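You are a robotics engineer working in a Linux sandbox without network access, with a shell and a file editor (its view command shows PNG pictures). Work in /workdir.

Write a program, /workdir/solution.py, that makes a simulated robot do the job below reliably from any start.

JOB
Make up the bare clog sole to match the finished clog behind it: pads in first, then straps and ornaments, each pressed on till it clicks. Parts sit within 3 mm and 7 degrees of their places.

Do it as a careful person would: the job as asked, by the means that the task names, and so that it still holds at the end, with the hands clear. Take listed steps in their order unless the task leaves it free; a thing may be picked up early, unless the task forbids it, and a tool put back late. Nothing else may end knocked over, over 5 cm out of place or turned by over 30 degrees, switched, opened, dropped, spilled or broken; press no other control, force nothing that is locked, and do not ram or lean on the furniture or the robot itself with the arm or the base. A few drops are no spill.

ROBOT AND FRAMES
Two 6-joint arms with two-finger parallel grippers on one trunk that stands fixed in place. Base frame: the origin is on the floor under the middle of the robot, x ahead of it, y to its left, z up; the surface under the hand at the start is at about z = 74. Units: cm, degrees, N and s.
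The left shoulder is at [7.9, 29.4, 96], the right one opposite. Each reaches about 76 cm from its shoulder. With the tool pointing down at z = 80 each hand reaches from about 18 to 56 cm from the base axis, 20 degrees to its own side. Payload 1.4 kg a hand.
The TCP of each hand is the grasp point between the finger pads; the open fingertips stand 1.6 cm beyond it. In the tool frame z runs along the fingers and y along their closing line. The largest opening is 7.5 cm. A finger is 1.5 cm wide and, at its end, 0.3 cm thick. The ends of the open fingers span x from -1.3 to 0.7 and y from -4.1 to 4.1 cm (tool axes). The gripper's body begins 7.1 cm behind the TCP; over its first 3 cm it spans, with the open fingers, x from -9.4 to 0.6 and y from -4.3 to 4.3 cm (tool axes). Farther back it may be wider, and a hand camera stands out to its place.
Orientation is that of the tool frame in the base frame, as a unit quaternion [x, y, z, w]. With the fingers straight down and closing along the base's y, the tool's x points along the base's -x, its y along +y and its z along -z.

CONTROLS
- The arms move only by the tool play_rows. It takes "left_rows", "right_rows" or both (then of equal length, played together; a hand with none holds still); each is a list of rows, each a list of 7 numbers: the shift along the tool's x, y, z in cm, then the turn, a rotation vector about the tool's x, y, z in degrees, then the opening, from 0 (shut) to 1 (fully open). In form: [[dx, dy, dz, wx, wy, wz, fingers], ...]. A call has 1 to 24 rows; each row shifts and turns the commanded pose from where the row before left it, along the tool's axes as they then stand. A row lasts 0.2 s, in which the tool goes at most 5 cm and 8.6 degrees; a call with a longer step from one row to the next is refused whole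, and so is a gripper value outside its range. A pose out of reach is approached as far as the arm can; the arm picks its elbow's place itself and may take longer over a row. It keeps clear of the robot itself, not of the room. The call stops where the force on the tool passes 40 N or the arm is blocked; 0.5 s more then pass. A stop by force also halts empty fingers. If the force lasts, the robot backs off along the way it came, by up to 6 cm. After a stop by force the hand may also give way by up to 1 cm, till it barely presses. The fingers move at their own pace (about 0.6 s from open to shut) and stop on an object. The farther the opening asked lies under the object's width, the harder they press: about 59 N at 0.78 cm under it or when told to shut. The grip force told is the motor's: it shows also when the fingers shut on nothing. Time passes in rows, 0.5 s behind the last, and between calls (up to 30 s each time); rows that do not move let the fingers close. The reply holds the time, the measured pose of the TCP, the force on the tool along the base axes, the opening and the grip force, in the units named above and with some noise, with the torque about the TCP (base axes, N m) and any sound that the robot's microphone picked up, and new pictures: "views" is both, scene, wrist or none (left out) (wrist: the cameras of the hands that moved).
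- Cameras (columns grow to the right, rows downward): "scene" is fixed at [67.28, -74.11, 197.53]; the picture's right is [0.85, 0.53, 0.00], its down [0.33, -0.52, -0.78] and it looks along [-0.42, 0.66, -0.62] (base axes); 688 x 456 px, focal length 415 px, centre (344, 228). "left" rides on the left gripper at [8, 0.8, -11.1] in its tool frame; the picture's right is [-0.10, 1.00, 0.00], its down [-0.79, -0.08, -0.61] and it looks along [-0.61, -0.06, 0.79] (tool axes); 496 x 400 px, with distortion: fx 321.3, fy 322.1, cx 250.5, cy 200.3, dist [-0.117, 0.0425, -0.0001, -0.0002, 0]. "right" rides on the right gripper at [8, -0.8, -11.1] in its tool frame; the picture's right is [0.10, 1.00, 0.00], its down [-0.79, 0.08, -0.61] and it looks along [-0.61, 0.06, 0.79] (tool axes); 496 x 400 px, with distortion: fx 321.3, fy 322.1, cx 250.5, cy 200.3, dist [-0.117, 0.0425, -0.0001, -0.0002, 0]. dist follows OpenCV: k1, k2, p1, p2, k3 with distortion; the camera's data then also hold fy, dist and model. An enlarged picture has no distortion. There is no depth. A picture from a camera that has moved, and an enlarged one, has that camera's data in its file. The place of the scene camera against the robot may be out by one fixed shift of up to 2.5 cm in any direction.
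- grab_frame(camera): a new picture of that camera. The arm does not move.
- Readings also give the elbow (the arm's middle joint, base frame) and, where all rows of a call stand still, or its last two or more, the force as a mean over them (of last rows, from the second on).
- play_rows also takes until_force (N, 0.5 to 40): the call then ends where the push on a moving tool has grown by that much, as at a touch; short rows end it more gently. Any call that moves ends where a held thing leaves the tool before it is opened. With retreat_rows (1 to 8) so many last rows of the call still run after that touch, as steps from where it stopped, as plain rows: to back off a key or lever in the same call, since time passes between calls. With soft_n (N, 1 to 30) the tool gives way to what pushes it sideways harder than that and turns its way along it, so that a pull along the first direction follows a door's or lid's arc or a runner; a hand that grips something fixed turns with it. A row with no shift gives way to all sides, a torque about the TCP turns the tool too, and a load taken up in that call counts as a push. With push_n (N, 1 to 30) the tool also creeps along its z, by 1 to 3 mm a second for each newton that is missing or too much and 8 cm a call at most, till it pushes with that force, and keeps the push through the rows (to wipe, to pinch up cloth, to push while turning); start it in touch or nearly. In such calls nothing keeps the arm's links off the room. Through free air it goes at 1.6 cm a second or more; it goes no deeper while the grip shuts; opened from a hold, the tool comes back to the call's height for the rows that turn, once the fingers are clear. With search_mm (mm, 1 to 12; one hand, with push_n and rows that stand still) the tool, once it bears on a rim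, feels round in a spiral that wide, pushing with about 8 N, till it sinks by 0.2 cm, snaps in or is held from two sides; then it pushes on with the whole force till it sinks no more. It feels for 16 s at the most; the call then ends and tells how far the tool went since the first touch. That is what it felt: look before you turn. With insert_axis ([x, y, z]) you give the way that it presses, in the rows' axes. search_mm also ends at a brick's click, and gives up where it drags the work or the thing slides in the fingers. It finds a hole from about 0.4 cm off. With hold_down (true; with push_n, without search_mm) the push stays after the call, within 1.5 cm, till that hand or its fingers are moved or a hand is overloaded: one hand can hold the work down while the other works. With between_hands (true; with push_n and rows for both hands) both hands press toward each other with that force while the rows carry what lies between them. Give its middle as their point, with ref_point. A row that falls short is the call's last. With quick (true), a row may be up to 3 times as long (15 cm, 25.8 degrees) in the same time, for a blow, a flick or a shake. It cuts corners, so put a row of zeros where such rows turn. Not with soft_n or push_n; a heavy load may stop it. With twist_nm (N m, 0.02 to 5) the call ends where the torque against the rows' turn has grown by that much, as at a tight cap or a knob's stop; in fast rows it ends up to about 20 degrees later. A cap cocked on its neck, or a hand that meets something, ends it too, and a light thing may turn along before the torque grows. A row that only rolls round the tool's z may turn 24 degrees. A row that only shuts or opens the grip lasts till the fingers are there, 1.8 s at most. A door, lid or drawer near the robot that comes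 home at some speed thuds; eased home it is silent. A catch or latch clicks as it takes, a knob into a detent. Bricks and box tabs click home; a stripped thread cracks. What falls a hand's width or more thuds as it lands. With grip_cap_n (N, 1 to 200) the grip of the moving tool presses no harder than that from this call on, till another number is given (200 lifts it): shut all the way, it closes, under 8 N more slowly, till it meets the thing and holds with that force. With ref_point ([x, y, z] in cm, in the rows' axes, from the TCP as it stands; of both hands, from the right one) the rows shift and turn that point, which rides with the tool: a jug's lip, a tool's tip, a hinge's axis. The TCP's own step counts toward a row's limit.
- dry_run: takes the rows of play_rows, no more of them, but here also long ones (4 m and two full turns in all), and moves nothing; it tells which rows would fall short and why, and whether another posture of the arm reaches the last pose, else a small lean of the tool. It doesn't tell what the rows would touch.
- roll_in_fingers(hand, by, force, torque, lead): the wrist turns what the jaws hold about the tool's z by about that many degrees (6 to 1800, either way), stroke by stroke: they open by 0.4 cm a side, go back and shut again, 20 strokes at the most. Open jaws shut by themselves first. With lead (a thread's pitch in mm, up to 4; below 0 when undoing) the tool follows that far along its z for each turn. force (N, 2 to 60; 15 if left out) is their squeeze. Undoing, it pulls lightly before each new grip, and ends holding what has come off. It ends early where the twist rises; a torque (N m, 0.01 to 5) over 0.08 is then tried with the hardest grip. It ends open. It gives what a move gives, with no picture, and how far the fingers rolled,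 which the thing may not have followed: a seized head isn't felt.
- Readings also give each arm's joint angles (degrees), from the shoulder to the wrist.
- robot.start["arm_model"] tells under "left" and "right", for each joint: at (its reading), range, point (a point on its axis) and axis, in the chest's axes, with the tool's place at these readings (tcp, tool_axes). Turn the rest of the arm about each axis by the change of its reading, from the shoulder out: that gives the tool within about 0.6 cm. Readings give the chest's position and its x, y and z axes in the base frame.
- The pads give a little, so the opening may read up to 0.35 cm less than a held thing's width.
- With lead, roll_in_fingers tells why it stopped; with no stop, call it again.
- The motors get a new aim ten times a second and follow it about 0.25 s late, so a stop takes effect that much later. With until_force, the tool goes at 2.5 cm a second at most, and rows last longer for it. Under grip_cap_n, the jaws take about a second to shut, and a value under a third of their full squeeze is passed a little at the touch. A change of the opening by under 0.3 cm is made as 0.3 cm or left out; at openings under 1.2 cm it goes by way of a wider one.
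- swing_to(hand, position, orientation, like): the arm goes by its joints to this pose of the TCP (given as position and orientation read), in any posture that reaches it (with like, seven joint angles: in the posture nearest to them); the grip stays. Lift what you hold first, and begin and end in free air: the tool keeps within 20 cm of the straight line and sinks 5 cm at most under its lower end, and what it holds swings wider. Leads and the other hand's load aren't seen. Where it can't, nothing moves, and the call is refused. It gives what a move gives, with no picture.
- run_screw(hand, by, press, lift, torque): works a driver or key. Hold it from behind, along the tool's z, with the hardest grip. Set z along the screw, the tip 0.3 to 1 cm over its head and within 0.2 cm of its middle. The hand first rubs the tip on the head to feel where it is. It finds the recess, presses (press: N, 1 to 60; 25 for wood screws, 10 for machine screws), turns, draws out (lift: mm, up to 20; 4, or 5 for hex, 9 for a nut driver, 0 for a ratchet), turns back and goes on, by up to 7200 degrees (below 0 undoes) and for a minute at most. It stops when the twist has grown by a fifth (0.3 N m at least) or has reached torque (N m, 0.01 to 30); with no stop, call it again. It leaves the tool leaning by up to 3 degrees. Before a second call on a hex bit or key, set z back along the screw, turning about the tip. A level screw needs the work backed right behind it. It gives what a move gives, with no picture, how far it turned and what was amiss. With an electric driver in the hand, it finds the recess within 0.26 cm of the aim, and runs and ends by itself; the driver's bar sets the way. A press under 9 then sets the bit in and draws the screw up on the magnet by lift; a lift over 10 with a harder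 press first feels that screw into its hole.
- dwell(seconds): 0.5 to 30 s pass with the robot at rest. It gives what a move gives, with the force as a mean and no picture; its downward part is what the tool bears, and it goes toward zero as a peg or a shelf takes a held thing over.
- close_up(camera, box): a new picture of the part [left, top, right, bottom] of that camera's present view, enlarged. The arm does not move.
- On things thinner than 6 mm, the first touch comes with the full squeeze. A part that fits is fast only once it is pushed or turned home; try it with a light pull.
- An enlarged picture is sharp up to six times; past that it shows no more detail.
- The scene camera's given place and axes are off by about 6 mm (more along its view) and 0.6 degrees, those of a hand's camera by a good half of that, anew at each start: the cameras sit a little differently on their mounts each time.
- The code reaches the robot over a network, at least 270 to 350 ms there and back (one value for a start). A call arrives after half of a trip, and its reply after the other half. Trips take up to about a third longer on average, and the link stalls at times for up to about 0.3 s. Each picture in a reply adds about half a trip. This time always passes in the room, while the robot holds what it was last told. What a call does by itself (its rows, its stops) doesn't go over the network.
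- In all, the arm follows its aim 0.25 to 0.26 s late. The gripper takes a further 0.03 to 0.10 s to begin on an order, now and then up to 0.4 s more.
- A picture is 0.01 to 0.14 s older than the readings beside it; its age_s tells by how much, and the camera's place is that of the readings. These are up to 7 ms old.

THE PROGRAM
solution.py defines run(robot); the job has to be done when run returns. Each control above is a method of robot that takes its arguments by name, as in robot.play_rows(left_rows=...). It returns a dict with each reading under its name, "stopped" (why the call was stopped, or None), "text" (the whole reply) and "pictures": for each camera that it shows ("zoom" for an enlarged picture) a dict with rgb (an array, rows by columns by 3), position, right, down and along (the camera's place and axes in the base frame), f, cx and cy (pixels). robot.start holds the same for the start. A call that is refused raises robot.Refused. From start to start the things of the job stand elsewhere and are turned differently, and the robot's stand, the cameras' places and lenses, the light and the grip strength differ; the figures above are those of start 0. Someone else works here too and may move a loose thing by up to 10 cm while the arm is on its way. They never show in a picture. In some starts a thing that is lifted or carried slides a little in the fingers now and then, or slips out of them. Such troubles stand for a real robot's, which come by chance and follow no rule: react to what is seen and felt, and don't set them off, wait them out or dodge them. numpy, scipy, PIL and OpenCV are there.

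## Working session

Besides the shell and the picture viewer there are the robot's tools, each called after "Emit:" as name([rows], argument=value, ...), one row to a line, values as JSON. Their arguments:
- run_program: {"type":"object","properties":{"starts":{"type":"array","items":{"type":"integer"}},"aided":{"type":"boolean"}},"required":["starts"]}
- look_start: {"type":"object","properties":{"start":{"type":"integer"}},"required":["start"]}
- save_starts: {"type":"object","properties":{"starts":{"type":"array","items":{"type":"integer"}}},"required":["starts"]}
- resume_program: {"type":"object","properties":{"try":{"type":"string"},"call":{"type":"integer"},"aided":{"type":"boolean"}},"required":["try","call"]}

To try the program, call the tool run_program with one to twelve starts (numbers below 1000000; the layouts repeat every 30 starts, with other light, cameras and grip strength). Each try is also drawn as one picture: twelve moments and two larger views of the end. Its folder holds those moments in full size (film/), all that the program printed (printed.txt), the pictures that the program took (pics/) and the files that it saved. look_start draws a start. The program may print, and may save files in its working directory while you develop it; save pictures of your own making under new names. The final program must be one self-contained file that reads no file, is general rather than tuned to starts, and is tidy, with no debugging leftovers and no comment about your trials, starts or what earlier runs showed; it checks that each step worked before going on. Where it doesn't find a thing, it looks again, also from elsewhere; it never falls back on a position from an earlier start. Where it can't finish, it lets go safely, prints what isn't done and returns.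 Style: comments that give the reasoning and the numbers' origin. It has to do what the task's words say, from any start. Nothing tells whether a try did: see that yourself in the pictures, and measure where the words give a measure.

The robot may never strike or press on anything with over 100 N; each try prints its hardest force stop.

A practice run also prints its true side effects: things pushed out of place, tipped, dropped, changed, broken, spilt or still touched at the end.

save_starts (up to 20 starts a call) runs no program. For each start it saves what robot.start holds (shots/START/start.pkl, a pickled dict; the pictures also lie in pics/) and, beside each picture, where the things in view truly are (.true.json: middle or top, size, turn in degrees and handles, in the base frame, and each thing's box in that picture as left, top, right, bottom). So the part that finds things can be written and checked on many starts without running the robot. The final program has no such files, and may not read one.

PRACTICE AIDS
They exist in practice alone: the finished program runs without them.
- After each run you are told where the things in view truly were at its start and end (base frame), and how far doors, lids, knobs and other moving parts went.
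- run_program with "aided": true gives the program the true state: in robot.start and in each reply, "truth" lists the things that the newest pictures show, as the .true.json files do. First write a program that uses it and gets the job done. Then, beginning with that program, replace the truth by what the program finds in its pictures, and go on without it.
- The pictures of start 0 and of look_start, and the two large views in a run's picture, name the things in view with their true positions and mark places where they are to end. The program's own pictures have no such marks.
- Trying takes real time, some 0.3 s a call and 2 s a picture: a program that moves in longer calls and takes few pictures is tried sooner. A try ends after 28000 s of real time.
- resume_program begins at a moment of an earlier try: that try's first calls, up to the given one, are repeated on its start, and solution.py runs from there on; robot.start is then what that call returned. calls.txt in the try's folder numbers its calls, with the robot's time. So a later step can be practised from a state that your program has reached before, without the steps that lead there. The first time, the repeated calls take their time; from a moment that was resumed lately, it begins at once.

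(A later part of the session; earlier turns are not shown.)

```bash
cd /workdir && cat src/d_arm.py
```

```text
# ----------------------------------------------------------------------------- the arms

FULL_OPENING = 7.5
TIP = 1.6                          # the fingertips stand this far beyond the TCP
JOINTS = [0, 1, 3, 4, 5, 6]        # the third of the seven listed joints never moves
# Measured by pressing on the bench and by slow sweeps to and fro: a joint's stiffness (N m per
# degree), its backlash behind the reading, and how far its command must lead before it moves.
STIFFNESS = np.radians([80, 80, 80, 10, 10, 10])
BACKLASH = np.array([0.14, 0.03, 0.01, 0.04, 0.09, 0.06])
DEAD_BAND = np.array([0.27, 0.68, 0.42, 0.38, 0.5, 0.4]) + BACKLASH
CAMERA_AT = (8.7, 0, -12)           # the middle of the camera's case, in the tool's frame
DOWN = turn(y=180)                 # the tool pointing down, its camera towards the robot


class Fingers:
    """The two fingers, in the tool's frame."""

    # Height, front, back and thickness of a finger's sections, from its outline in the hand camera.
    SECTIONS = ((TIP, 0.6, -0.8, 0.24), (-1.23, 0.62, -2.66, 0.74), (-6.0, 0.63, -5.77, 2.7))

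    def __init__(self, gap):
        inner = gap / 2 + 0.025
        self.solids = [Solid([[(front, side * inner, z), (front, side * (inner + thick), z),
                               (back, side * (inner + min(thick, 0.3)), z), (back, side * inner, z)]
                              for z, front, back, thick in self.SECTIONS]) for side in (-1, 1)]
        box = np.array([(1, 1), (-1, 1), (-1, -1), (1, -1)]) * (5.2, max(inner + 3.3, 4.8)) + (-4.3, 0)
        self.body = Solid.prism(box, [(-9, 1), (-5.5, 1)])
        # Balls (x, y, z, radius) that cover the fingers, the gripper's body and the camera on its stalk.
        balls = []
        for z in (1.3, 0.6, -0.3, -1.3, -2.8, -4.4, -6.0):
            back, thick = np.interp(-z, [-TIP, 1.23, 6], [-0.8, -3.0, -8.0]), np.interp(-z, [-TIP, 1.23, 6], [.5, .8, 2.7])
            balls += [(x, side * (inner + thick / 2), z, thick / 2)
                      for side in (-1, 1) for x in np.linspace(back + thick / 2, 0.6 - thick / 2, 3)]
        balls += [(x, y, -8.6, 1.6) for x in (-7.8, -4.4, -1) for y in (-2.9, 0, 2.9)]
        balls += [(-4.4, 0, z, 4.0) for z in (-12, -16, -20)]
        self.balls = np.array(balls + [(*CAMERA_AT, 2.3), (5.5, 0, -13.5, 1.5), (2, 0, -14, 1.5)])

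    def look_for(self, cues, seen_at):
        others = cues.hidden
        cues.hidden = cv2.dilate(self.body.paint(cues.view, seen_at, cues.view.blank()), np.ones((41, 41)))
        for solid in self.solids:
            cues.outline(solid, seen_at, "finger")
        cues.hidden = others

    def paint(self, view, seen_at, mask):
        for solid in self.solids + [self.body]:
            solid.paint(view, seen_at, mask)
        return mask


class Shot:
    """A hand camera's picture together with the state of the arm that took it."""

    def __init__(self, arm, picture):
        self.arm, self.view = arm, View(picture)
        self.joints, self.fingers = arm.q, Fingers(max(arm.gap, 0.0))
        self.part, self.held = arm.part, arm.held

    @property
    def camera(self):
        return self.arm.chain(self.joints + self.arm.offsets)[0] @ self.arm.mount

    def hidden(self, others=(), margin=3):
        """Mask of what the hand covers, and of what other things (thing, pose in the base frame) cover."""
        mask, to_camera = self.fingers.paint(self.view, inv(self.arm.mount), self.view.blank()), inv(self.camera)
        if self.part:
            self.part.paint(self.view, inv(self.arm.mount) @ self.held, mask)
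        for thing, place in others:
            if apply(to_camera, place[:3, 3])[2] > 6:
                thing.paint(self.view, to_camera @ place, mask)
        return cv2.dilate(mask, np.ones((2 * margin + 1,) * 2))


class Arm:
    """One arm. It is steered by its joint angles, since its errors (offsets, friction, give) lie there.

    `q` are the angles as read and `aim` as commanded. Poses are true ones: they include the joint
    offsets and the camera's mount that calibration finds.
    """

    def __init__(self, robot, side):
        self.robot, self.side = robot, side
        start = robot.start
        model = start["arm_model"][side]
        chest = pose(np.transpose(start["chest axes"]), start["chest position"])
        self.zero, self.range = np.array(model["at"])[JOINTS], np.array(model["range"])[JOINTS]
        self.points = apply(chest, np.array(model["point"])[JOINTS])
        self.axes = unit(np.array(model["axis"])[JOINTS] @ chest[:3, :3].T)
        self.flange = chest @ pose(nearest_rotation(np.transpose(model["tool_axes"])), model["tcp"])
        self.offsets, self.bias = np.zeros(6), np.zeros(6)
        self.q = self.aim = self.zero
        self.opening = FULL_OPENING
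        self.part, self.held = None, None       # what it holds, and that part's pose in the tool's frame
        self.read(start)
        self.aim = self.q
        picture = start["pictures"][side]
        axes = nearest_rotation(np.transpose([picture["right"], picture["down"], picture["along"]]))
        self.given_mount = self.mount = inv(self.chain(self.q)[0]) @ pose(axes, picture["position"])

    def links(self, angles):
        """The tool's pose, and a point on each joint's axis with its direction."""
        matrix, place, points, axes = np.eye(3), np.zeros(3), [], []
        for point, axis, angle in zip(self.points, self.axes, angles - self.zero):
            points.append(matrix @ point + place)
            axes.append(matrix @ axis)
            matrix = matrix @ rot(axis * angle)
            place = points[-1] - matrix @ point
        return pose(matrix, place) @ self.flange, points, axes

    def chain(self, angles):
        """The tool's pose, and its shift and turn (base axes) for a degree of each joint."""
        tool, points, axes = self.links(angles)
        return tool, np.c_[np.radians(np.cross(axes, tool[:3, 3] - points)), axes].T

    def allows(self, q, margin):
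        """Whether the arm can take these angles with `margin` degrees to spare."""
        tool, points, _ = self.links(q)
        upper, camera = unit(points[2] - points[1]), apply(tool, CAMERA_AT) - points[1]
        # Near its full stretch the elbow can't steer the tool any more. Folded up, it brings the
        # camera to the upper arm, and the robot halts when their middles are 5 cm apart.
        return ((q > self.range[:, 0] + margin).all() and (q < self.range[:, 1] - margin).all()
                and q[2] > 16 + 2.5 * margin
                and np.linalg.norm(camera - upper * np.clip(camera @ upper, -6, 26)) > 6 + margin / 3)

    def tool(self, q=None):
        return self.chain(self.offsets + (self.q if q is None else q))[0]

    def solve(self, goal, near=None, margin=4.0):
        """Readings at which the tool has this pose; None if that is within `margin` degrees of a joint's end."""
        if near is None:
            out = goal[:3, 3] - self.points[0]
            bearing = np.degrees(np.arctan2(out[1], out[0]))
            near = (bearing * self.axes[0, 2], 35, 80, 55, 90, wrap(heading(goal, 1) - 90 - bearing))
        angles, weights = near + self.offsets, np.array([1, 1, 1, 0.3, 0.3, 0.3])
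        for _ in range(14):
            tool, rates = self.chain(angles)
            miss, rates = difference(goal, tool) * weights, rates * weights[:, None]
            if np.linalg.norm(miss) < 0.002:
                return angles - self.offsets if self.allows(angles - self.offsets, margin) else None
            change = np.linalg.solve(rates.T @ rates + 1e-5 * np.eye(6), rates.T @ miss)
            angles = angles + change * min(1, 25 / np.abs(change).max())
        return None

    def read(self, reply):
        """Take in a reply. Joint angles and the tool's pose are both rounded, so they are merged."""
        side = self.side
        q = np.array(reply[side + "_joint angles"])[JOINTS]
        told = pose(Rotation.from_quat(reply[side + "_orientation"]).as_matrix(), reply[side + "_position"])
        tool, rates = self.chain(q)
        weights = 0.05 / np.array([0.012, 0.012, 0.012, 0.06, 0.06, 0.06])
        rates, miss = rates * weights[:, None], difference(told, tool) * weights
        q = q + np.linalg.solve(rates.T @ rates + np.eye(6), rates.T @ miss)
        self.q = np.clip(self.q, q - BACKLASH, q + BACKLASH)
        self.gap = reply[side + "_grip_width"]
        self.force = np.array(reply[side + "_wrist_force"])

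    def play(self, aims, opening=None, **options):
        """Command these joint angles, a row each. Returns the replies' text."""
        self.opening = self.opening if opening is None else float(np.clip(opening, 0, FULL_OPENING))
        text, aims = "", list(aims)
        while aims:
            rows, last = [], self.aim
            while aims and len(rows) < 24:
                share = 1.0
                while True:      # a row may go 5 cm and 8.6 degrees
                    aim = last + share * (aims[0] - last)
                    row = unstep(inv(self.chain(last)[0]) @ self.chain(aim)[0])
                    if np.linalg.norm(row[:3]) < 4.8 and np.linalg.norm(row[3:]) < 8.4:
                        break
                    share *= 0.7
                if share == 1.0:
                    aims.pop(0)
                rows.append([*map(float, row), self.opening / FULL_OPENING])
                last = aim
            reply = self.robot.play_rows(**{self.side + "_rows": rows}, **options)
            self.aim = last
            self.read(reply)
            text += reply["text"]
            self.stopped = reply["stopped"] or "out of reach" in reply["text"]
            if self.stopped:     # the robot has then put its command where the tool is
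                self.aim, self.bias = self.q, np.zeros(6)
                break
        return text

    def follow(self, path, opening=None, learn=True):
        """Go through these angles, each command leading by the joint's dead band."""
        start, lead, aims = self.q, (self.aim - self.q - self.bias) / DEAD_BAND, []
        for before, q in zip([start] + path, path):
            lead = np.clip(np.clip(lead, -1, 1) + (q - before) / 0.06, -1, 1)
            aims.append(q + self.bias + lead * DEAD_BAND)
        text = self.play(aims, opening)
        if learn and not self.stopped:
            # A joint that has moved shows where the middle of its dead band lies in this posture.
            moved = (np.abs(self.q - start) > 0.2) & (np.abs(lead) == 1)
            self.bias = self.bias + 0.6 * moved * np.clip(path[-1] - self.q, -1.5, 1.5)
        return text

    def line(self, goal, pace):
        """Readings along the straight way to a pose, `pace` cm apart; None if a part of it is out of reach."""
        here, q, path = self.tool(), self.q, []
        way = unstep(inv(here) @ goal)
        count = int(np.ceil(max(np.linalg.norm(way[:3]) / pace, np.linalg.norm(way[3:]) / (3 * pace), 1)))
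        for i in range(count):
            q = self.solve(here @ step(way * (i + 1) / count), q, margin=1.0)
            if q is None:
                return None
            path.append(q)
        return path

    def glide(self, goal, pace=1.0, opening=None, learn=True):
        path = self.line(goal, pace)
        if path is None:
            raise Setback("a straight move is out of reach")
        return self.follow(path, opening, learn)

    def settle(self, goal, within, pace=1.0):
        """Glide to a pose and correct till the TCP is so near; every move ends up to a millimetre off."""
        for _ in range(5):
            self.glide(goal, pace)
            if np.linalg.norm(self.tool()[:3, 3] - goal[:3, 3]) < within:
                break

    def push_lead(self, point, force):
        """How far the commands must lead for the tool to bear on a point with just this force."""
        tool, rates = self.chain(self.q + self.offsets)
        moment = np.cross(point - tool[:3, 3], force) / 100
        return (np.degrees(rates[:3]).T @ force / 100 + rates[3:].T @ moment) / STIFFNESS

    def set_fingers(self, opening):
        self.play([self.aim], opening)

    def shoot(self):
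        return Shot(self, self.robot.grab_frame(camera=self.side)["pictures"][self.side])

    def zoom(self, shot, point, width):
        """An enlarged picture, `width` cm across, around a point that `shot` shows."""
        seen = apply(inv(shot.camera), point)
        size = shot.view.size * np.clip(width * shot.view.focal[0] / seen[2] / shot.view.size[0], 0.2, 1)
        corner = np.clip(shot.view.project(seen) - size / 2, 0, shot.view.size - size)
        box = [int(k) for k in (*corner, *(corner + size))]
        return Shot(self, self.robot.close_up(camera=self.side, box=box)["pictures"]["zoom"])


def calibrate(arms, sightings, finger_fits):
    """Fit each arm's six joint offsets and its camera's mount; returns the sole's pose and the worst miss.

    Every sighting (shot, fit) shows the same level sole of known height. The spreads are those of the
    robot's description: offsets of some degrees, a camera some millimetres and half a degree off.
    """
    spread = np.r_[[2.0] * 6, [0.35] * 3, [0.4] * 3]
    noise = np.array([0.05, 0.05, 0.05, 0.17, 0.17, 0.12])
    first = sightings[-1][0].camera @ sightings[-1][1].pose

    def misses(x):
        for arm, values in zip(arms, x[3:].reshape(-1, 12) * spread):
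            arm.offsets, arm.mount = values[:6], arm.given_mount @ step(values[6:])
        sole = shift(x[0], x[1], BENCH_Z + SOLE_HEIGHT) @ turn(z=x[2])
        out = [unstep(inv(sole) @ shot.camera @ fit.pose) / noise for shot, fit in sightings]
        # The fingers' outline ties the camera to the fingertips much better than it tells a turn.
        out += [unstep(shift(z=-TIP) @ arm.mount @ fit.pose @ shift(z=TIP)) / (0.015, 0.015, 0.015, 0.5, 0.5, 0.3)
                for arm, fit in finger_fits]
        return np.concatenate(out + [x[3:]])

    result = least_squares(misses, np.r_[first[:2, 3], heading(first), np.zeros(12 * len(arms))],
                           loss="soft_l1", f_scale=2.0, max_nfev=25)
    left = misses(result.x)[:6 * len(sightings)].reshape(-1, 6) * noise
    x, y, yaw = result.x[:3]
    return shift(x, y, BENCH_Z + SOLE_HEIGHT) @ turn(z=yaw), np.linalg.norm(left[:, :3], axis=1).max()
```

```bash
cd /workdir && cat src/e_find.py src/f_plan.py
```

```text
# ----------------------------------------------------------------------------- finding things

WORK_AREA = np.array([(12.0, -42.0), (88.0, 60.0)])      # what the two arms can reach of the bench


def spread_of(place, across, up, tip, spin):
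    """A Fit's spread, in the thing's own axes, from one along and about the level and the vertical."""
    vertical = np.abs(place[2, :3]) > 0.7
    return np.r_[np.where(vertical, up, across), np.where(vertical, spin, tip)]


def fit_near(thing, shot, place, spread, reaches, others=()):
    """Refine a thing's pose from a guess in the base frame. The fit's `place` is the result there."""
    camera = shot.camera
    fit = Fit(thing, shot.view, inv(camera) @ place, spread_of(place, *spread), reaches, shot.hidden(others))
    fit.place = camera @ fit.pose
    return fit


def search_sole(sole, shot):
    """Find the bare sole anywhere in a picture: match its shape from above, then fit the best matches."""
    cell, corner, half = 0.5, np.array([0.0, -45.0]), 30
    x, y = np.meshgrid(corner[0] + cell * np.arange(200), corner[1] + cell * np.arange(230))
    points = apply(inv(shot.camera), np.stack([x, y, np.full_like(x, BENCH_Z + SOLE_HEIGHT)], -1))
    pixels = shot.view.project(points)
    seen = (shot.view.holds(pixels, 1) & (np.linalg.norm(points[..., :2], axis=-1) < 1.2 * points[..., 2])
            & (sample(shot.hidden(), pixels) == 0)).astype(np.float32)
    colours = sample(shot.view.rgb, pixels)
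    wood, mat = likeness("wood", colours) * seen, likeness("mat", colours) * seen
    inner = np.zeros((2 * half + 1, 2 * half + 1), np.float32)
    cv2.fillPoly(inner, [np.round(SOLE_OUTLINE / cell + half).astype(np.int32)], 1)
    around = cv2.dilate(inner, cv2.getStructuringElement(cv2.MORPH_ELLIPSE, (9, 9))) - inner
    matches = []
    for yaw in range(0, 180, 6):
        spin = cv2.getRotationMatrix2D((half, half), -yaw, 1)
        inside, ring = (cv2.warpAffine(m, spin, m.shape) for m in (inner, around))
        for flip in (1, -1):     # wood inside and mat around count for it, their opposites against it
            match = (cv2.matchTemplate(2 * wood - seen, inside[::flip, ::flip].copy(), cv2.TM_CCORR)
                     + cv2.matchTemplate(mat - 1.5 * wood, ring[::flip, ::flip].copy(), cv2.TM_CCORR))
            _, value, _, spot = cv2.minMaxLoc(match)
            matches.append((value, yaw + 90 - 90 * flip, corner + cell * (np.array(spot) + half)))
    best, tried = None, []
    for _, yaw, spot in sorted(matches, key=lambda m: -m[0]):
        if len(tried) < 5 and not any(abs(wrap(yaw - a)) < 15 and np.linalg.norm(spot - b) < 4 for a, b in tried):
            tried.append((yaw, spot))
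            guess = shift(*spot, BENCH_Z + SOLE_HEIGHT) @ turn(z=yaw)
            fit = fit_near(sole, shot, guess, (3, 1.5, 3, 10), (12, 8, 6, 4, 3, 2))
            if fit.score > 0.75 and fit.count > 80 and (best is None or fit.count > best.count):
                best = fit
                if best.score > 0.9:
                    break
    return best


def colour_mask(shot, colour):
    """Where the picture has a colour, with stitches filled in and thin fringes taken away."""
    mask, block = (likeness(colour, shot.view.rgb) > 0.5).astype(np.uint8), np.ones((3, 3))
    return cv2.morphologyEx(cv2.morphologyEx(mask, cv2.MORPH_CLOSE, block), cv2.MORPH_OPEN, block)


def fit_part(part, shot, place, spread, reaches, others=()):
    """As fit_near. `merit` also asks that the colour fills the outline and ends there; `shown` is the share in sight."""
    fit = fit_near(part, shot, place, spread, reaches, others)
    free = 1 - shot.hidden(others, 1)
    drawn = part.solid.paint(shot.view, fit.pose, shot.view.blank())
    border = int(0.4 * shot.view.focal[0] / max(fit.pose[2, 3], 5)) + 1
    coloured = colour_mask(shot, part.colour) & free & cv2.dilate(drawn, np.ones((2 * border + 1,) * 2))
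    inside = shot.view.holds(shot.view.project(apply(fit.pose, part.solid.points)), 0).mean()
    fit.shown = inside * (drawn & free).sum() / max(drawn.sum(), 1)
    fit.cover = (drawn & coloured).sum() / max((drawn & free | coloured).sum(), 1)
    fit.merit = fit.score * fit.cover
    return fit


def match_patch(part, shot, patch, floor, others):
    """The best fit of a part resting at height `floor` to a patch of its colour, or None.

    Every rest and heading is drawn over the patch; the two that cover it best are refined.
    """
    view, camera = shot.view, shot.camera
    to_camera, free = inv(camera), 1 - shot.hidden(others, 1)

    def drawn(place):
        return part.solid.paint(view, to_camera @ place, view.blank()) & free

    def ground(mask, z):
        moments = cv2.moments(mask)
        ray = camera[:3, :3] @ view.rays(np.array([moments["m10"], moments["m01"]]) / max(moments["m00"], 1))
        return camera[:3, 3] + ray * (z - camera[2, 3]) / min(ray[2], -0.05)

    guesses, area = [], np.count_nonzero(patch)
    for rest in part.rests:
        middle = apply(rest, part.solid.points.mean(0))
        spot = ground(patch, floor + middle[2])
        if not (WORK_AREA[0] < spot[:2]).all() or not (spot[:2] < WORK_AREA[1]).all():
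            return None
        for yaw in range(0, part.symmetry if lean(rest) < 45 else 360, 15):
            place = shift(*spot) @ turn(z=yaw) @ shift(*-middle) @ rest
            mask = drawn(place)
            if not 0.15 < np.count_nonzero(mask) / area < 6:
                break
            place = shift(*(spot - ground(mask, spot[2]))) @ place
            mask = drawn(place)
            guesses.append((np.count_nonzero(mask & patch) / np.count_nonzero(mask | patch), place))
    fits = [fit_part(part, shot, place, (1, 0.15, 0.5, 15), (6, 4, 3, 2), others)
            for cover, place in sorted(guesses, key=lambda g: -g[0])[:2] if cover > 0.45]
    return max(fits, key=lambda fit: fit.merit, default=None)


def search_part(part, shot, floor, others=()):
    """Likely places of a part resting at height `floor`, best first. Known things (`others`) are left out."""
    mask = colour_mask(shot, part.colour) & (1 - shot.hidden(others, 1))
    count, labels, stats, _ = cv2.connectedComponentsWithStats(mask)
    fits = [match_patch(part, shot, (labels == i).astype(np.uint8), floor, others)
            for i in range(1, count) if stats[i, 4] > 40]
    return sorted((fit for fit in fits if fit and fit.merit > 0.35 and fit.shown > 0.6), key=lambda fit: -fit.merit)


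# ----------------------------------------------------------------------------- planning


class Block:
    """A box that is only ever in the way."""

    def __init__(self, place, low, high):
        self.pose, self.boxes = place, [(np.array(low), np.array(high))]
        corners = np.array([(high[0], high[1]), (low[0], high[1]), (low[0], low[1]), (high[0], low[1])])
        self.paint = Solid.prism(corners, [(low[2], 1), (high[2], 1)]).paint


class Bench:
    """What is known to lie where."""

    def __init__(self):
        self.pads, self.straps, self.ornaments = make_parts()
        self.parts = self.pads + self.straps + self.ornaments
        self.sole = Sole(self.parts)
        self.pattern = []         # the riser and the finished clog on it
        self.mat = np.zeros((WORK_AREA[1] - WORK_AREA[0]).astype(int), bool)      # 1 cm cells seen to be mat
        # The plate that the arms stand on and the mast, as the scene camera shows them.
        self.robot = [Block(np.eye(4), (-20, -48, 80), (11, 48, 92)), Block(np.eye(4), (-20, -4, 80), (3, 4, 200))]
        # Things may be moved unseen, so hands travel above them all: at first above the finished clog.
        self.ceiling = BENCH_Z + RISER[2] + CLOG_HEIGHT

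    def things(self, *without):
        return [t for t in [self.sole] + self.parts + self.pattern if t.pose is not None and t not in without]

    def known(self, *without):
        return [(thing, thing.pose) for thing in self.things(*without)]

    def clearance(self, balls, *without):
        """The least gap between balls (x, y, z, radius in the base frame) and the known things."""
        gap = np.inf
        for thing in self.things(*without) + self.robot:
            points = apply(inv(thing.pose), balls[:, :3])
            for low, high in thing.boxes:
                out = np.maximum(low - points, points - high)
                distance = np.linalg.norm(np.maximum(out, 0), axis=1) + np.minimum(out.max(1), 0)
                gap = min(gap, (distance - balls[:, 3]).min())
        return gap

    def note_mat(self, shot):
        cells = np.moveaxis(np.indices(self.mat.shape), 0, -1) + WORK_AREA[0] + 0.5
        points = apply(inv(shot.camera), np.dstack([cells, np.full(self.mat.shape, BENCH_Z)]))
        pixels = shot.view.project(points)
        seen = shot.view.holds(pixels) & (np.linalg.norm(points[..., :2], axis=-1) < points[..., 2])
        self.mat |= seen & (sample(colour_mask(shot, "mat") & (1 - shot.hidden()), pixels) > 0)

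    def on_mat(self, points):
        """Whether all these points lie over the mat. Beyond it stand other people's things, of unknown height."""
        outline = cv2.convexHull(np.argwhere(cv2.erode(self.mat.astype(np.uint8), np.ones((3, 3)))).astype(np.float32))
        return all(cv2.pointPolygonTest(outline, tuple(map(float, p[:2] - WORK_AREA[0])), True) > -2 for p in points)


def moved_balls(place, balls):
    return np.c_[apply(place, balls[:, :3]), balls[:, 3]]


def part_balls(part):
    return np.c_[part.solid.points[::5], np.zeros(len(part.solid.points[::5]))]


def grip_from_above(tilt, lowest, band):
    """Tool pose whose fingers close along y, reach down to `lowest`, and bear on a band of heights around x = 0."""
    tool = turn(y=-tilt) @ DOWN
    (z0, front, back0, _), (z1, _, back1, _) = Fingers.SECTIONS[:2]
    along, across = (k.ravel() for k in np.mgrid[0:1:30j, 0:1:15j])
    width = front - back0 - (back1 - back0) * along
    face = apply(tool, np.c_[front - across * width, 0 * along, z0 + (z1 - z0) * along])
    rise = lowest - face[:, 2].min()
    bearing = (face[:, 2] + rise > band[0]) & (face[:, 2] + rise < band[1])
    return shift(-np.average(face[bearing, 0], weights=width[bearing]), 0, rise) @ tool


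class Grasp:
    """A way to hold a part: the tool's pose in the part's frame, the width held and the opening before."""

    def __init__(self, tool, width, opening):
        self.tool, self.width, self.opening = tool, width, opening


def top_grasp(part, tilt):
    """The grip for seating a part. It leaves free as much of a pad or ornament as has to go in first."""
    if isinstance(part, Strap):      # across the crown, so that both feet are pushed alike
        tool = turn(z=90) @ grip_from_above(tilt, part.height - 1.3, (part.height - 0.4, part.height))
    else:
        tool = grip_from_above(tilt, 0.38 if isinstance(part, Pad) else 0.22, (0, part.height))
    return Grasp(tool, part.width, part.width + 1.6)


def leg_grasp(strap, side, facing, tilt):
    """The grip on the straight part of one leg of a lying strap."""
    tool = shift(1.2, side * strap.half_span) @ turn(z=facing) @ grip_from_above(tilt, 1.0, (0, 2))
    return Grasp(inv(LYING) @ tool, 0.4, 1.8)


class Move:
    """One arm takes a part and brings it to `to`: a pose on the mat, or in the sole's frame if it is `home`."""

    def __init__(self, arm, grasp, to, home):
        self.arm, self.grasp, self.to, self.home = arm, grasp, to, home


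class Planner:
    """Chooses the arm and the grip. The tool can only lean about its closing line, which keeps the
    fingers flat on the part; leaning forwards adds up to 17 cm of reach."""

    TILTS = (0, 8, 16, 23, 30, 36)
    # A lying strap is taken with the tool leaning 46 degrees over its crown, and turned up till it is
    # 6 degrees short of upright: that leaves the camera, then the gripper, 2 cm above the mat. It
    # drops the rest by itself, as the highest strap does from anywhere within 15 degrees.
    RIGHTING_TILT = 46
    NEARLY_UP = shift(x=1) @ turn(y=6) @ shift(x=-1)

    def __init__(self, arms, bench):
        self.arms, self.bench = arms, bench

    def cost(self, arm, part, place, grasp, *touching):
        """How awkward it is to hold the part there, and to come from 4 cm above; infinite if impossible."""
        tool = place @ grasp.tool
        q = arm.solve(tool)
        if q is None or arm.solve(shift(z=4) @ tool, q) is None:
            return np.inf
        balls = moved_balls(tool, Fingers(grasp.opening).balls)
        gap = self.bench.clearance(balls, part, *touching)
        low = balls[(balls[:, 3] > 1) & (balls[:, 2] - balls[:, 3] < BENCH_Z + 7)]
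        if gap < 0.15 or not self.bench.on_mat(low):
            return np.inf
        return max(55 - q[2], 0) / 8 + (q[5] / 90) ** 2 + ((q[4] - 90) / 35) ** 2 + 2 * max(1 - gap, 0)

    def cheapest(self, arm, part, place, grasp, *touching):
        """The cost and turn of the best of the part's like-looking headings."""
        return min((self.cost(arm, part, place @ turn(z=spin), grasp, *touching), spin)
                   for spin in range(0, 360, part.symmetry))

    def ways_to_take(self, part, place):
        """(cost, arm, grasp) for an upright part, the cheapest first."""
        ways = []
        for arm in self.arms:
            for tilt in self.TILTS:
                grasp = top_grasp(part, tilt)
                cost, spin = self.cheapest(arm, part, place, grasp)
                if cost < np.inf:
                    ways.append((cost + tilt / 8, arm, Grasp(turn(z=spin) @ grasp.tool, grasp.width, grasp.opening)))
        return sorted(ways, key=lambda way: way[0])

    def straight_home(self, part, place):
        """The cheapest single move from there to the part's seat, or None."""
        sole, best, least = self.bench.sole, None, np.inf
        touching = (sole, part.strap) if isinstance(part, Ornament) else (sole,)
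        for cost, arm, grasp in self.ways_to_take(part, place):
            if cost < least:
                more, spin = self.cheapest(arm, part, sole.pose @ part.seat, grasp, *touching)
                if cost + more < least:
                    best, least = Move(arm, grasp, part.seat @ turn(z=spin), True), cost + more
        return best

    def ways_to_take_lying(self, strap, place, facings, tilts):
        ways = [(self.cost(arm, strap, place, grasp) + abs(tilt) / 8, arm, grasp)
                for arm in self.arms for side in (-1, 1) for facing in facings for tilt in tilts
                for grasp in [leg_grasp(strap, side, facing, tilt)]]
        return sorted((way for way in ways if way[0] < np.inf), key=lambda way: way[0])

    def to_the_mat(self, part, ways, rest, good):
        """The shortest move to a free spot of the mat from which `good` can go on, or None."""
        spots = [np.array((x, y)) for x in range(24, 60, 4) for y in range(-24, 44, 4)]
        spots = [spot for spot in sorted([part.pose[:2, 3]] + spots, key=lambda spot: (
            np.linalg.norm(spot - part.pose[:2, 3]) + np.linalg.norm(spot - self.bench.sole.pose[:2, 3])))
            if self.bench.clearance(np.array([(*spot, BENCH_Z + 1, 0)]), part) > 4]
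        for spot in spots:
            options = []
            for yaw in range(0, 360, 30):
                place = shift(*spot, BENCH_Z) @ turn(z=yaw) @ rest
                balls = moved_balls(place, part_balls(part))
                if self.bench.clearance(balls, part) > 2.5 and self.bench.on_mat(balls[::8]):
                    options += [(cost + self.cost(arm, part, place, grasp), Move(arm, grasp, place, False))
                                for cost, arm, grasp in ways[:3]]
            for cost, move in sorted(options, key=lambda option: option[0])[:4]:
                if cost < ways[0][0] + 4 and good(move.to):
                    return move
        return None

    def next_move(self, part):
        if lean(part.pose) < 45:
            move = self.straight_home(part, part.pose)
            ways = [] if move else self.ways_to_take(part, part.pose)
            if ways:     # neither arm reaches both the part and its seat: hand it on by way of the mat
                move = self.to_the_mat(part, ways, np.eye(4), lambda place: self.straight_home(part, place))
        else:
            def ways_to_right(place):
                return self.ways_to_take_lying(part, place, [180], [self.RIGHTING_TILT])

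            ways = ways_to_right(part.pose)
            move = ways and self.to_the_mat(part, ways, self.NEARLY_UP, lambda place: self.ways_to_take(
                part, place @ inv(self.NEARLY_UP)))
            ways = [] if move else self.ways_to_take_lying(part, part.pose, [0, 180], (-15,) + self.TILTS)
            if ways:     # no room or reach to right it where it is: lay it down elsewhere first
                move = self.to_the_mat(part, ways, LYING, ways_to_right)
        if not move:
            raise Setback("no arm reaches it")
        return move
```

```bash
cd /workdir && cat src/g_survey.py src/h_job.py
```

```text
# ----------------------------------------------------------------------------- getting about and looking


class Survey:
    """Moves the hands through free air, and finds out with their cameras where everything is."""

    # Spots to look at, each seen with about 15 cm around it: first the middle of the mat, then its margins.
    SPOTS = [(44, 12), (30, 8), (58, 10), (56, 34), (42, 36), (28, 34), (28, -12), (42, -12), (56, -12),
             (68, -10), (56, -28), (40, -30), (24, -26), (20, 0), (20, 22), (24, 46), (42, 50), (60, 48),
             (70, 36), (68, 22), (66, 2)]

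    def __init__(self, robot):
        self.arms = self.left, self.right = Arm(robot, "left"), Arm(robot, "right")
        self.bench = Bench()
        self.busy = list(self.arms)      # the arms that aren't parked

    def gaps(self, arm, q, opening=None):
        """How far the hand and its load would be from the known things, and above the ceiling."""
        balls = Fingers(max(arm.opening, opening or 0, arm.gap)).balls
        if arm.part:
            balls = np.vstack([balls, moved_balls(arm.held, part_balls(arm.part))])
        balls = moved_balls(arm.tool(q), balls)
        return self.bench.clearance(balls, arm.part), (balls[:, 2] - balls[:, 3]).min() - self.bench.ceiling

    def way_up(self, arm, q, opening=None):
        """Angles that lead from these to above the ceiling.

        Backing out along the fingers keeps their place in the camera's view; where something is in
        the way of that, the hand goes straight up, and beyond its reach it raises the shoulder.
        """
        path = [q]
        while len(path) < 20:
            q = path[-1]
            tool, (gap, over) = arm.tool(q), self.gaps(arm, q, opening)
            if over > 1 and gap > 1.5:
                break
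            steps = [arm.solve(goal, q, 1.0) for goal in (tool @ shift(z=-2), shift(z=2) @ tool)] + [q - (0, 2.5, 0, 0, 0, 0)]
            path.append(max((q for q in steps if q is not None), key=lambda q: min(self.gaps(arm, q, opening)[0], 1.5)))
        return path

    def go(self, arm, path, opening=None):
        arm.follow(path, opening, learn=False)
        if arm.stopped:
            raise Setback("the arm was stopped on its way")

    def travel(self, arm, goal, opening=None):
        """Rise and go to these angles by the joints, with the shoulder raised as far as is needed to clear all."""
        rise = self.way_up(arm, arm.q)
        if len(rise) > 1:
            self.go(arm, rise[1:])
        for degrees in (0, 3, 6, 10, 15, 22):
            up, path = np.array([0, -degrees, 0, 0, 0, 0]), []
            for a, b in ((arm.q, arm.q + up), (arm.q + up, goal + up), (goal + up, goal)):
                way = difference(arm.tool(b), arm.tool(a))
                count = int(np.ceil(max(np.linalg.norm(way[:3]) / 3, np.abs(b - a).max() / 6.5)))
                path += [a + (b - a) * (i + 1) / count for i in range(count)]
            if all(min(np.subtract(self.gaps(arm, q, opening), (1, 0))) > 0 for q in path):
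                break
        self.go(arm, path + [goal], opening)

    def use(self, arm):
        """Only one arm is over the work at a time; the other waits beside its shoulder, 22 cm up."""
        for other in self.busy:
            if other is not arm:
                self.travel(other, other.solve(shift(26, 1.37 * other.points[0, 1], BENCH_Z + 23) @ DOWN))
        self.busy = [arm] if arm else []

    def look(self, arm, point, distance, yaw=0, tilt=0, roll=0):
        """A picture with the point a little above the fingertips, from as near the wished angles as can be."""
        out = np.asarray(point) - arm.points[0]
        bearing = np.degrees(np.arctan2(out[1], out[0]))
        for _, more, lean_more, scale in sorted((abs(a) / 2 + abs(b) + 60 * abs(c - 1), a, b, c) for a in (0, -25, 25)
                                                for b in range(-24, 57, 8) for c in (1, 0.85, 1.2, 1.45)):
            tool = turn(z=bearing) @ turn(y=-tilt - lean_more) @ turn(x=roll) @ turn(z=yaw + more) @ DOWN
            tool = shift(*(point - apply(tool @ arm.mount, scale * distance * unit(np.array([0, -0.3, 1]))))) @ tool
            q = arm.solve(tool)
            if q is not None and tilt + lean_more < 45 and min(self.gaps(arm, q)) > 2:
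                self.use(arm)
                self.travel(arm, q, None if arm.part else 0.5)
                return arm.shoot()
        return None

    def look_at(self, point, distance):
        """As look, with the nearer arm if it can."""
        for arm in sorted(self.arms, key=lambda arm: np.linalg.norm(arm.points[0] - point) - 8 * (arm in self.busy)):
            shot = self.look(arm, point, distance)
            if shot:
                return shot
        return None

    def shots(self, spots, z=BENCH_Z):
        for spot in spots:
            shot = self.look_at(np.array([*spot, z]), 32)
            if shot:
                self.bench.note_mat(shot)
                yield shot

    def find_sole(self):
        sole = self.bench.sole
        spots = ([] if sole.pose is None else [sole.pose[:2, 3]]) + self.SPOTS
        for shot in self.shots(spots, BENCH_Z + SOLE_HEIGHT):
            fit = search_sole(sole, shot)
            if fit:
                return sole.put(fit.place)
        raise Setback("the bare sole is nowhere to be seen")

    def calibrate(self):
        """Show each camera its own fingers and the sole from seven sides."""
        sole = self.bench.sole
        for _ in range(4):
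            self.find_sole()
            sightings, finger_fits = [], []
            for arm in sorted(self.arms, key=lambda arm: arm not in self.busy):
                for yaw, tilt, roll, distance in ((0, 0, 0, 28), (50, 10, 0, 28), (75, 25, 12, 28), (10, 30, 20, 36),
                                                  (-10, 30, -20, 28), (-75, 20, -12, 28), (-45, 0, 0, 34)):
                    shot = self.look(arm, sole.pose[:3, 3], distance, yaw, tilt, roll)
                    fit = shot and fit_near(sole, shot, sole.pose, (2, 1.5, 3, 4), (24, 16, 10, 6, 4, 3, 2))
                    if shot and fit.score < 0.8:
                        fit = search_sole(sole, shot)
                    if fit:
                        sightings.append((shot, fit))
                        sole.put(fit.place)
                finger_fits += [(arm, fit) for fit in self.see_fingers(arm)]
            if all(sum(shot.arm is arm for shot, _ in sightings) >= 4 for arm in self.arms):
                place, miss = calibrate(self.arms, sightings, finger_fits)
                sole.put(place)
                if miss < 0.4:       # more than that, and the sole was moved meanwhile
                    return
        raise Setback("the cameras could not be calibrated")

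    def see_fingers(self, arm):
        """Fits of the fingers' outline. Wide open, their distance apart also tells how far away they are."""
        arm.play([arm.aim] * 2, FULL_OPENING)
        shot = arm.shoot()
        fit = Fit(shot.fingers, shot.view, inv(arm.mount), (0.4, 0.4, 0.4, 0.3, 0.3, 0.3), (14, 10, 6, 4, 3, 2))
        if fit.score < 0.6:
            return []
        zoom = arm.zoom(shot, arm.tool()[:3, 3], 11)
        fit = Fit(zoom.fingers, zoom.view, inv(arm.mount), (0.4, 0.4, 0.4, 0.3, 0.3, 0.3), (4, 3, 2), start=fit.pose)
        return [fit]

    def confirm(self, part, shot, fit, others, kinds=None):
        """Refit a likely part in an enlarged picture; gives that fit if it is good and no other kind fits better."""
        zoom = shot.arm.zoom(shot, apply(fit.place, part.solid.points.mean(0)), 2.2 * np.ptp(part.solid.points, axis=0).max() + 2)
        fits = [fit_part(kind, zoom, fit.place, (0.5, 0.2, 1, 10), (12, 8, 5, 3, 2), others) for kind in [part] + (kinds or [])]
        return fits[0] if fits[0].merit > 0.5 and fits[0].merit >= max(f.merit for f in fits) else None

    def read_pattern(self):
        """Find the finished clog behind the sole, and read off which strap carries the flower, and how."""
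        bench = self.bench
        pads, straps, ornaments = make_parts()
        clog, flower, top = Sole(pads + straps), ornaments[-1], BENCH_Z + RISER[2] + SOLE_HEIGHT
        for part in clog.parts:
            part.seated = True
        x, y = bench.sole.pose[:2, 3]
        for shot in self.shots([(max(x + 18, 60) + a, y + b) for a in (0, 8, -8) for b in (0, -12, 12)], top):
            guesses = [fit.place @ turn(z=spin) @ inv(strap.seat) for strap in straps[1:] for spin in (0, 180)
                       for fit in search_part(strap, shot, top - strap.depth)[:1] if lean(fit.place) < 45]
            fits = [fit_near(clog, shot, guess, (1, 0.3, 1, 6), (12, 8, 6, 4, 3, 2)) for guess in guesses]
            fit = max(fits, key=lambda fit: fit.count, default=None)
            if not fit or fit.score < 0.45 or fit.count < 50:
                continue
            clog.put(fit.place)
            zoom = shot.arm.zoom(shot, apply(straps[1].pose, (0, 0, straps[1].height)), 14)
            fits = [(fit_part(flower, zoom, strap.pose @ shift(z=strap.height) @ turn(z=spin), (0.5, 0.4, 1, 15),
                              (12, 8, 5, 3, 2)), i) for i, strap in enumerate(straps) for spin in (0, 20, 40)]
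            fit, chosen = max(fits, key=lambda pair: pair[0].merit)
            if fit.merit > 0.2:
                break
        else:
            raise Setback("the finished clog is nowhere to be seen")
        half = np.array(RISER) / 2
        bench.pattern = [Block(clog.pose, (-half[0], -half[1], BENCH_Z - top), (half[0], half[1], 0)),
                         Block(clog.pose, (-0.5, -4.5, 0), (10.2, 4.5, 6.4))]
        bench.ceiling = BENCH_Z + CLOG_HEIGHT
        *brass, flower = bench.ornaments
        for i, strap in enumerate(bench.straps):
            ornament = flower if i == chosen else brass.pop()
            ornament.strap, ornament.seat = strap, strap.seat @ shift(z=strap.height)
        flower.seat = flower.seat @ turn(z=wrap(heading(inv(clog.pose) @ fit.place), 60))

    def scan(self, shot):
        """Look in a picture for the parts whose place isn't known, the big ones first: they carry brass too."""
        bench = self.bench
        for part in bench.straps + bench.pads + bench.ornaments:
            if part.pose is None:
                others = bench.known()
                for fit in search_part(part, shot, BENCH_Z, others)[:3]:
                    rivals = [pad for pad in bench.pads if pad is not part] if isinstance(part, Pad) else []
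                    fit = self.confirm(part, shot, fit, others, rivals)
                    if fit:
                        part.pose = fit.place
                        break

    def find_parts(self, parts):
        for shot in self.shots(self.SPOTS):
            self.scan(shot)
            if all(part.pose is not None for part in parts):
                break


# ----------------------------------------------------------------------------- the job


class Job(Survey):
    """Takes the parts one by one and presses them home."""

    HOVER = 2.5          # the last look before a grip or a fit is from this far above it

    def approach(self, arm, tool, opening=None):
        """Go to a place above the ceiling from which the tool can come down to this pose; gives the way down."""
        q = arm.solve(tool, margin=1.0)
        if q is None:
            raise Setback("it is out of reach")
        *way, top = self.way_up(arm, q, opening)
        self.use(arm)
        self.travel(arm, top, opening)
        return way[::-1] or [top]

    def sight(self, arm, part):
        """Refit a loose part from where the hand is. If it has been moved, the plan for it is void."""
        shot, others, before = arm.shoot(), self.bench.known(part), part.pose
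        fit = fit_part(part, shot, before, (0.7, 0.15, 0.5, 6), (14, 10, 6, 4, 3, 2), others)
        fit = fit.merit > 0.25 and self.confirm(part, shot, fit, others)
        part.pose = fit.place if fit else None
        if not fit:
            self.scan(shot)
        if not fit or np.linalg.norm((fit.place - before)[:3, 3]) > 1.5:
            raise Setback("it was not where it had been seen")

    def pick(self, part, move):
        arm, grasp = move.arm, move.grasp
        self.approach(arm, shift(z=self.HOVER) @ part.pose @ grasp.tool, grasp.opening)
        self.sight(arm, part)
        q = arm.solve(shift(z=self.HOVER) @ part.pose @ grasp.tool, arm.q, 1.0)
        self.go(arm, self.way_up(arm, q)[-2::-1])
        self.sight(arm, part)
        goal = part.pose @ grasp.tool
        arm.glide(shift(z=0.8) @ goal)
        arm.settle(goal, 0.1, 0.5)
        held = inv(arm.tool()) @ part.pose
        arm.play([arm.aim] * 5, 0)
        say('gripped', part.name, 'gap', arm.gap, 'of', grasp.width, 'moved', difference(arm.tool(), goal))
        arm.part, arm.held = part, held
        part.pose = None
        arm.glide(shift(z=self.HOVER) @ goal)
        self.see_held(arm, arm.shoot(), (0.3, 0.3, 0.2, 3, 3, 3))

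    def see_held(self, arm, shot, spread):
        """Refit the part in the fingers, where it may have slid."""
        part = arm.part
        zoom = arm.zoom(shot, apply(arm.tool() @ arm.held, part.solid.points.mean(0)), 1.3 * np.ptp(part.solid.points, axis=0).max() + 2)
        zoom.part = None
        guess = inv(arm.mount) @ arm.held
        fit = Fit(part, zoom.view, guess, spread, (12, 8, 5, 3, 2), zoom.hidden())
        dbg(part, zoom, fit)
        say('held', part.name, 'score %.2f n %d' % (fit.score, fit.count), 'change', unstep(inv(guess) @ fit.pose), 'gap', arm.gap)
        arm.held = shot.held = arm.mount @ fit.pose
        return zoom

    def see_seat(self, arm, shot, spread, reaches):
        sole, part = self.bench.sole, arm.part
        fit = fit_near(sole, shot, sole.pose, spread, reaches)
        say('sole score %.2f n %d' % (fit.score, fit.count), 'change', unstep(inv(sole.pose) @ fit.place))
        sole.put(fit.place)

    def seat(self, part, move):
        arm, sole = move.arm, self.bench.sole
        def goal(height):
            return sole.pose @ shift(z=part.depth + height) @ move.to @ inv(arm.held)
        def off():
            return unstep(inv(sole.pose @ move.to) @ arm.tool() @ arm.held)
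        way = self.approach(arm, goal(self.HOVER))
        self.see_seat(arm, arm.shoot(), (0.7, 0.3, 0.7, 2), (14, 10, 6, 4, 3, 2))
        self.go(arm, way)
        self.see_seat(arm, arm.shoot(), (0.3, 0.15, 0.4, 1), (8, 6, 4, 3, 2))
        arm.glide(goal(1.0))
        for i in range(4):
            arm.glide(goal(0.35), 0.5)
            say('  by readings', off())
            shot = arm.shoot()
            self.see_held(arm, shot, (0.1, 0.1, 0.1, 1, 1, 1))
            self.see_seat(arm, shot, (0.15, 0.1, 0.3, 0.4), (4, 3, 2))
            say('  hover', off())
            if np.linalg.norm(off()[:2]) < 0.05:
                break
        for h in (0.1, -0.1, -0.3, -0.5):
            arm.glide(goal(h), 0.5, learn=False)
            say('  down', h, off(), arm.force)
        base = arm.aim
        point = apply(arm.tool() @ arm.held, (0, 0, 0))
        lead = arm.push_lead(point, np.array([0, 0, -1.0]))
        for force in (2, 4, 7, 10, 14, 18, 22, 26, 30):
            text = arm.play([base + lead * force] * 2)
            say('  push', force, off(), arm.force, arm.gap)
            if 'click' in text or (force == 7 and isinstance(part, Pad)):
                break
        arm.play([base + lead * force / 2, base, base])
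        shot = arm.shoot()
        self.see_held(arm, shot, (0.2, 0.2, 0.3, 2, 2, 2))
        self.see_seat(arm, shot, (0.15, 0.1, 0.3, 0.4), (4, 3, 2))
        say('  after', off())
        arm.play([arm.aim] * 3, move.grasp.width + 1)
        arm.part = None
        arm.glide(shift(z=2) @ arm.tool())
        if isinstance(part, Pad) and 'click' not in text:
            tool = sole.pose @ move.to @ shift(z=0.8) @ grip_from_above(0, 0, (0, 0.1))
            tool[:3, :3] = arm.tool()[:3, :3]
            arm.glide(shift(z=1.5) @ tool, opening=0)
            arm.play([arm.aim] * 3)
            for h in (0.6, 0.3, 0):
                arm.glide(shift(z=h) @ tool, 0.5, learn=h > 0.5)
                say('  tip', h, difference(arm.tool(), tool)[:3], arm.force)
            base = arm.aim
            lead = arm.push_lead(apply(arm.tool(), (0, 0, TIP)), np.array([0, 0, -1.0]))
            for force in (2, 4, 7, 10, 14, 18, 22, 26, 30):
                text = arm.play([base + lead * force] * 2)
                say('  tip push', force, difference(arm.tool(), tool), arm.force)
                if 'click' in text:
                    break
            arm.play([base + lead * force / 2, base, base])
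            arm.glide(shift(z=2) @ tool)
        part.seated = True
        sole.put(sole.pose)


def run(robot):
    job = Job(robot)
    job.calibrate()
    job.read_pattern()
    job.find_parts(job.bench.parts)
    planner = Planner(job.arms, job.bench)
    for part in job.bench.parts:
        for _ in range(3):
            try:
                if part.pose is None:
                    job.find_parts([part])
                move = planner.next_move(part)
                say('move', part.name, move.arm.side, move.home, 'tilt %.0f' % (180 - lean(part.pose @ move.grasp.tool)))
                if not move.home:
                    break
                job.pick(part, move)
                job.seat(part, move)
                break
            except Setback as trouble:
                say('SETBACK', trouble)
    job.use(None)
```

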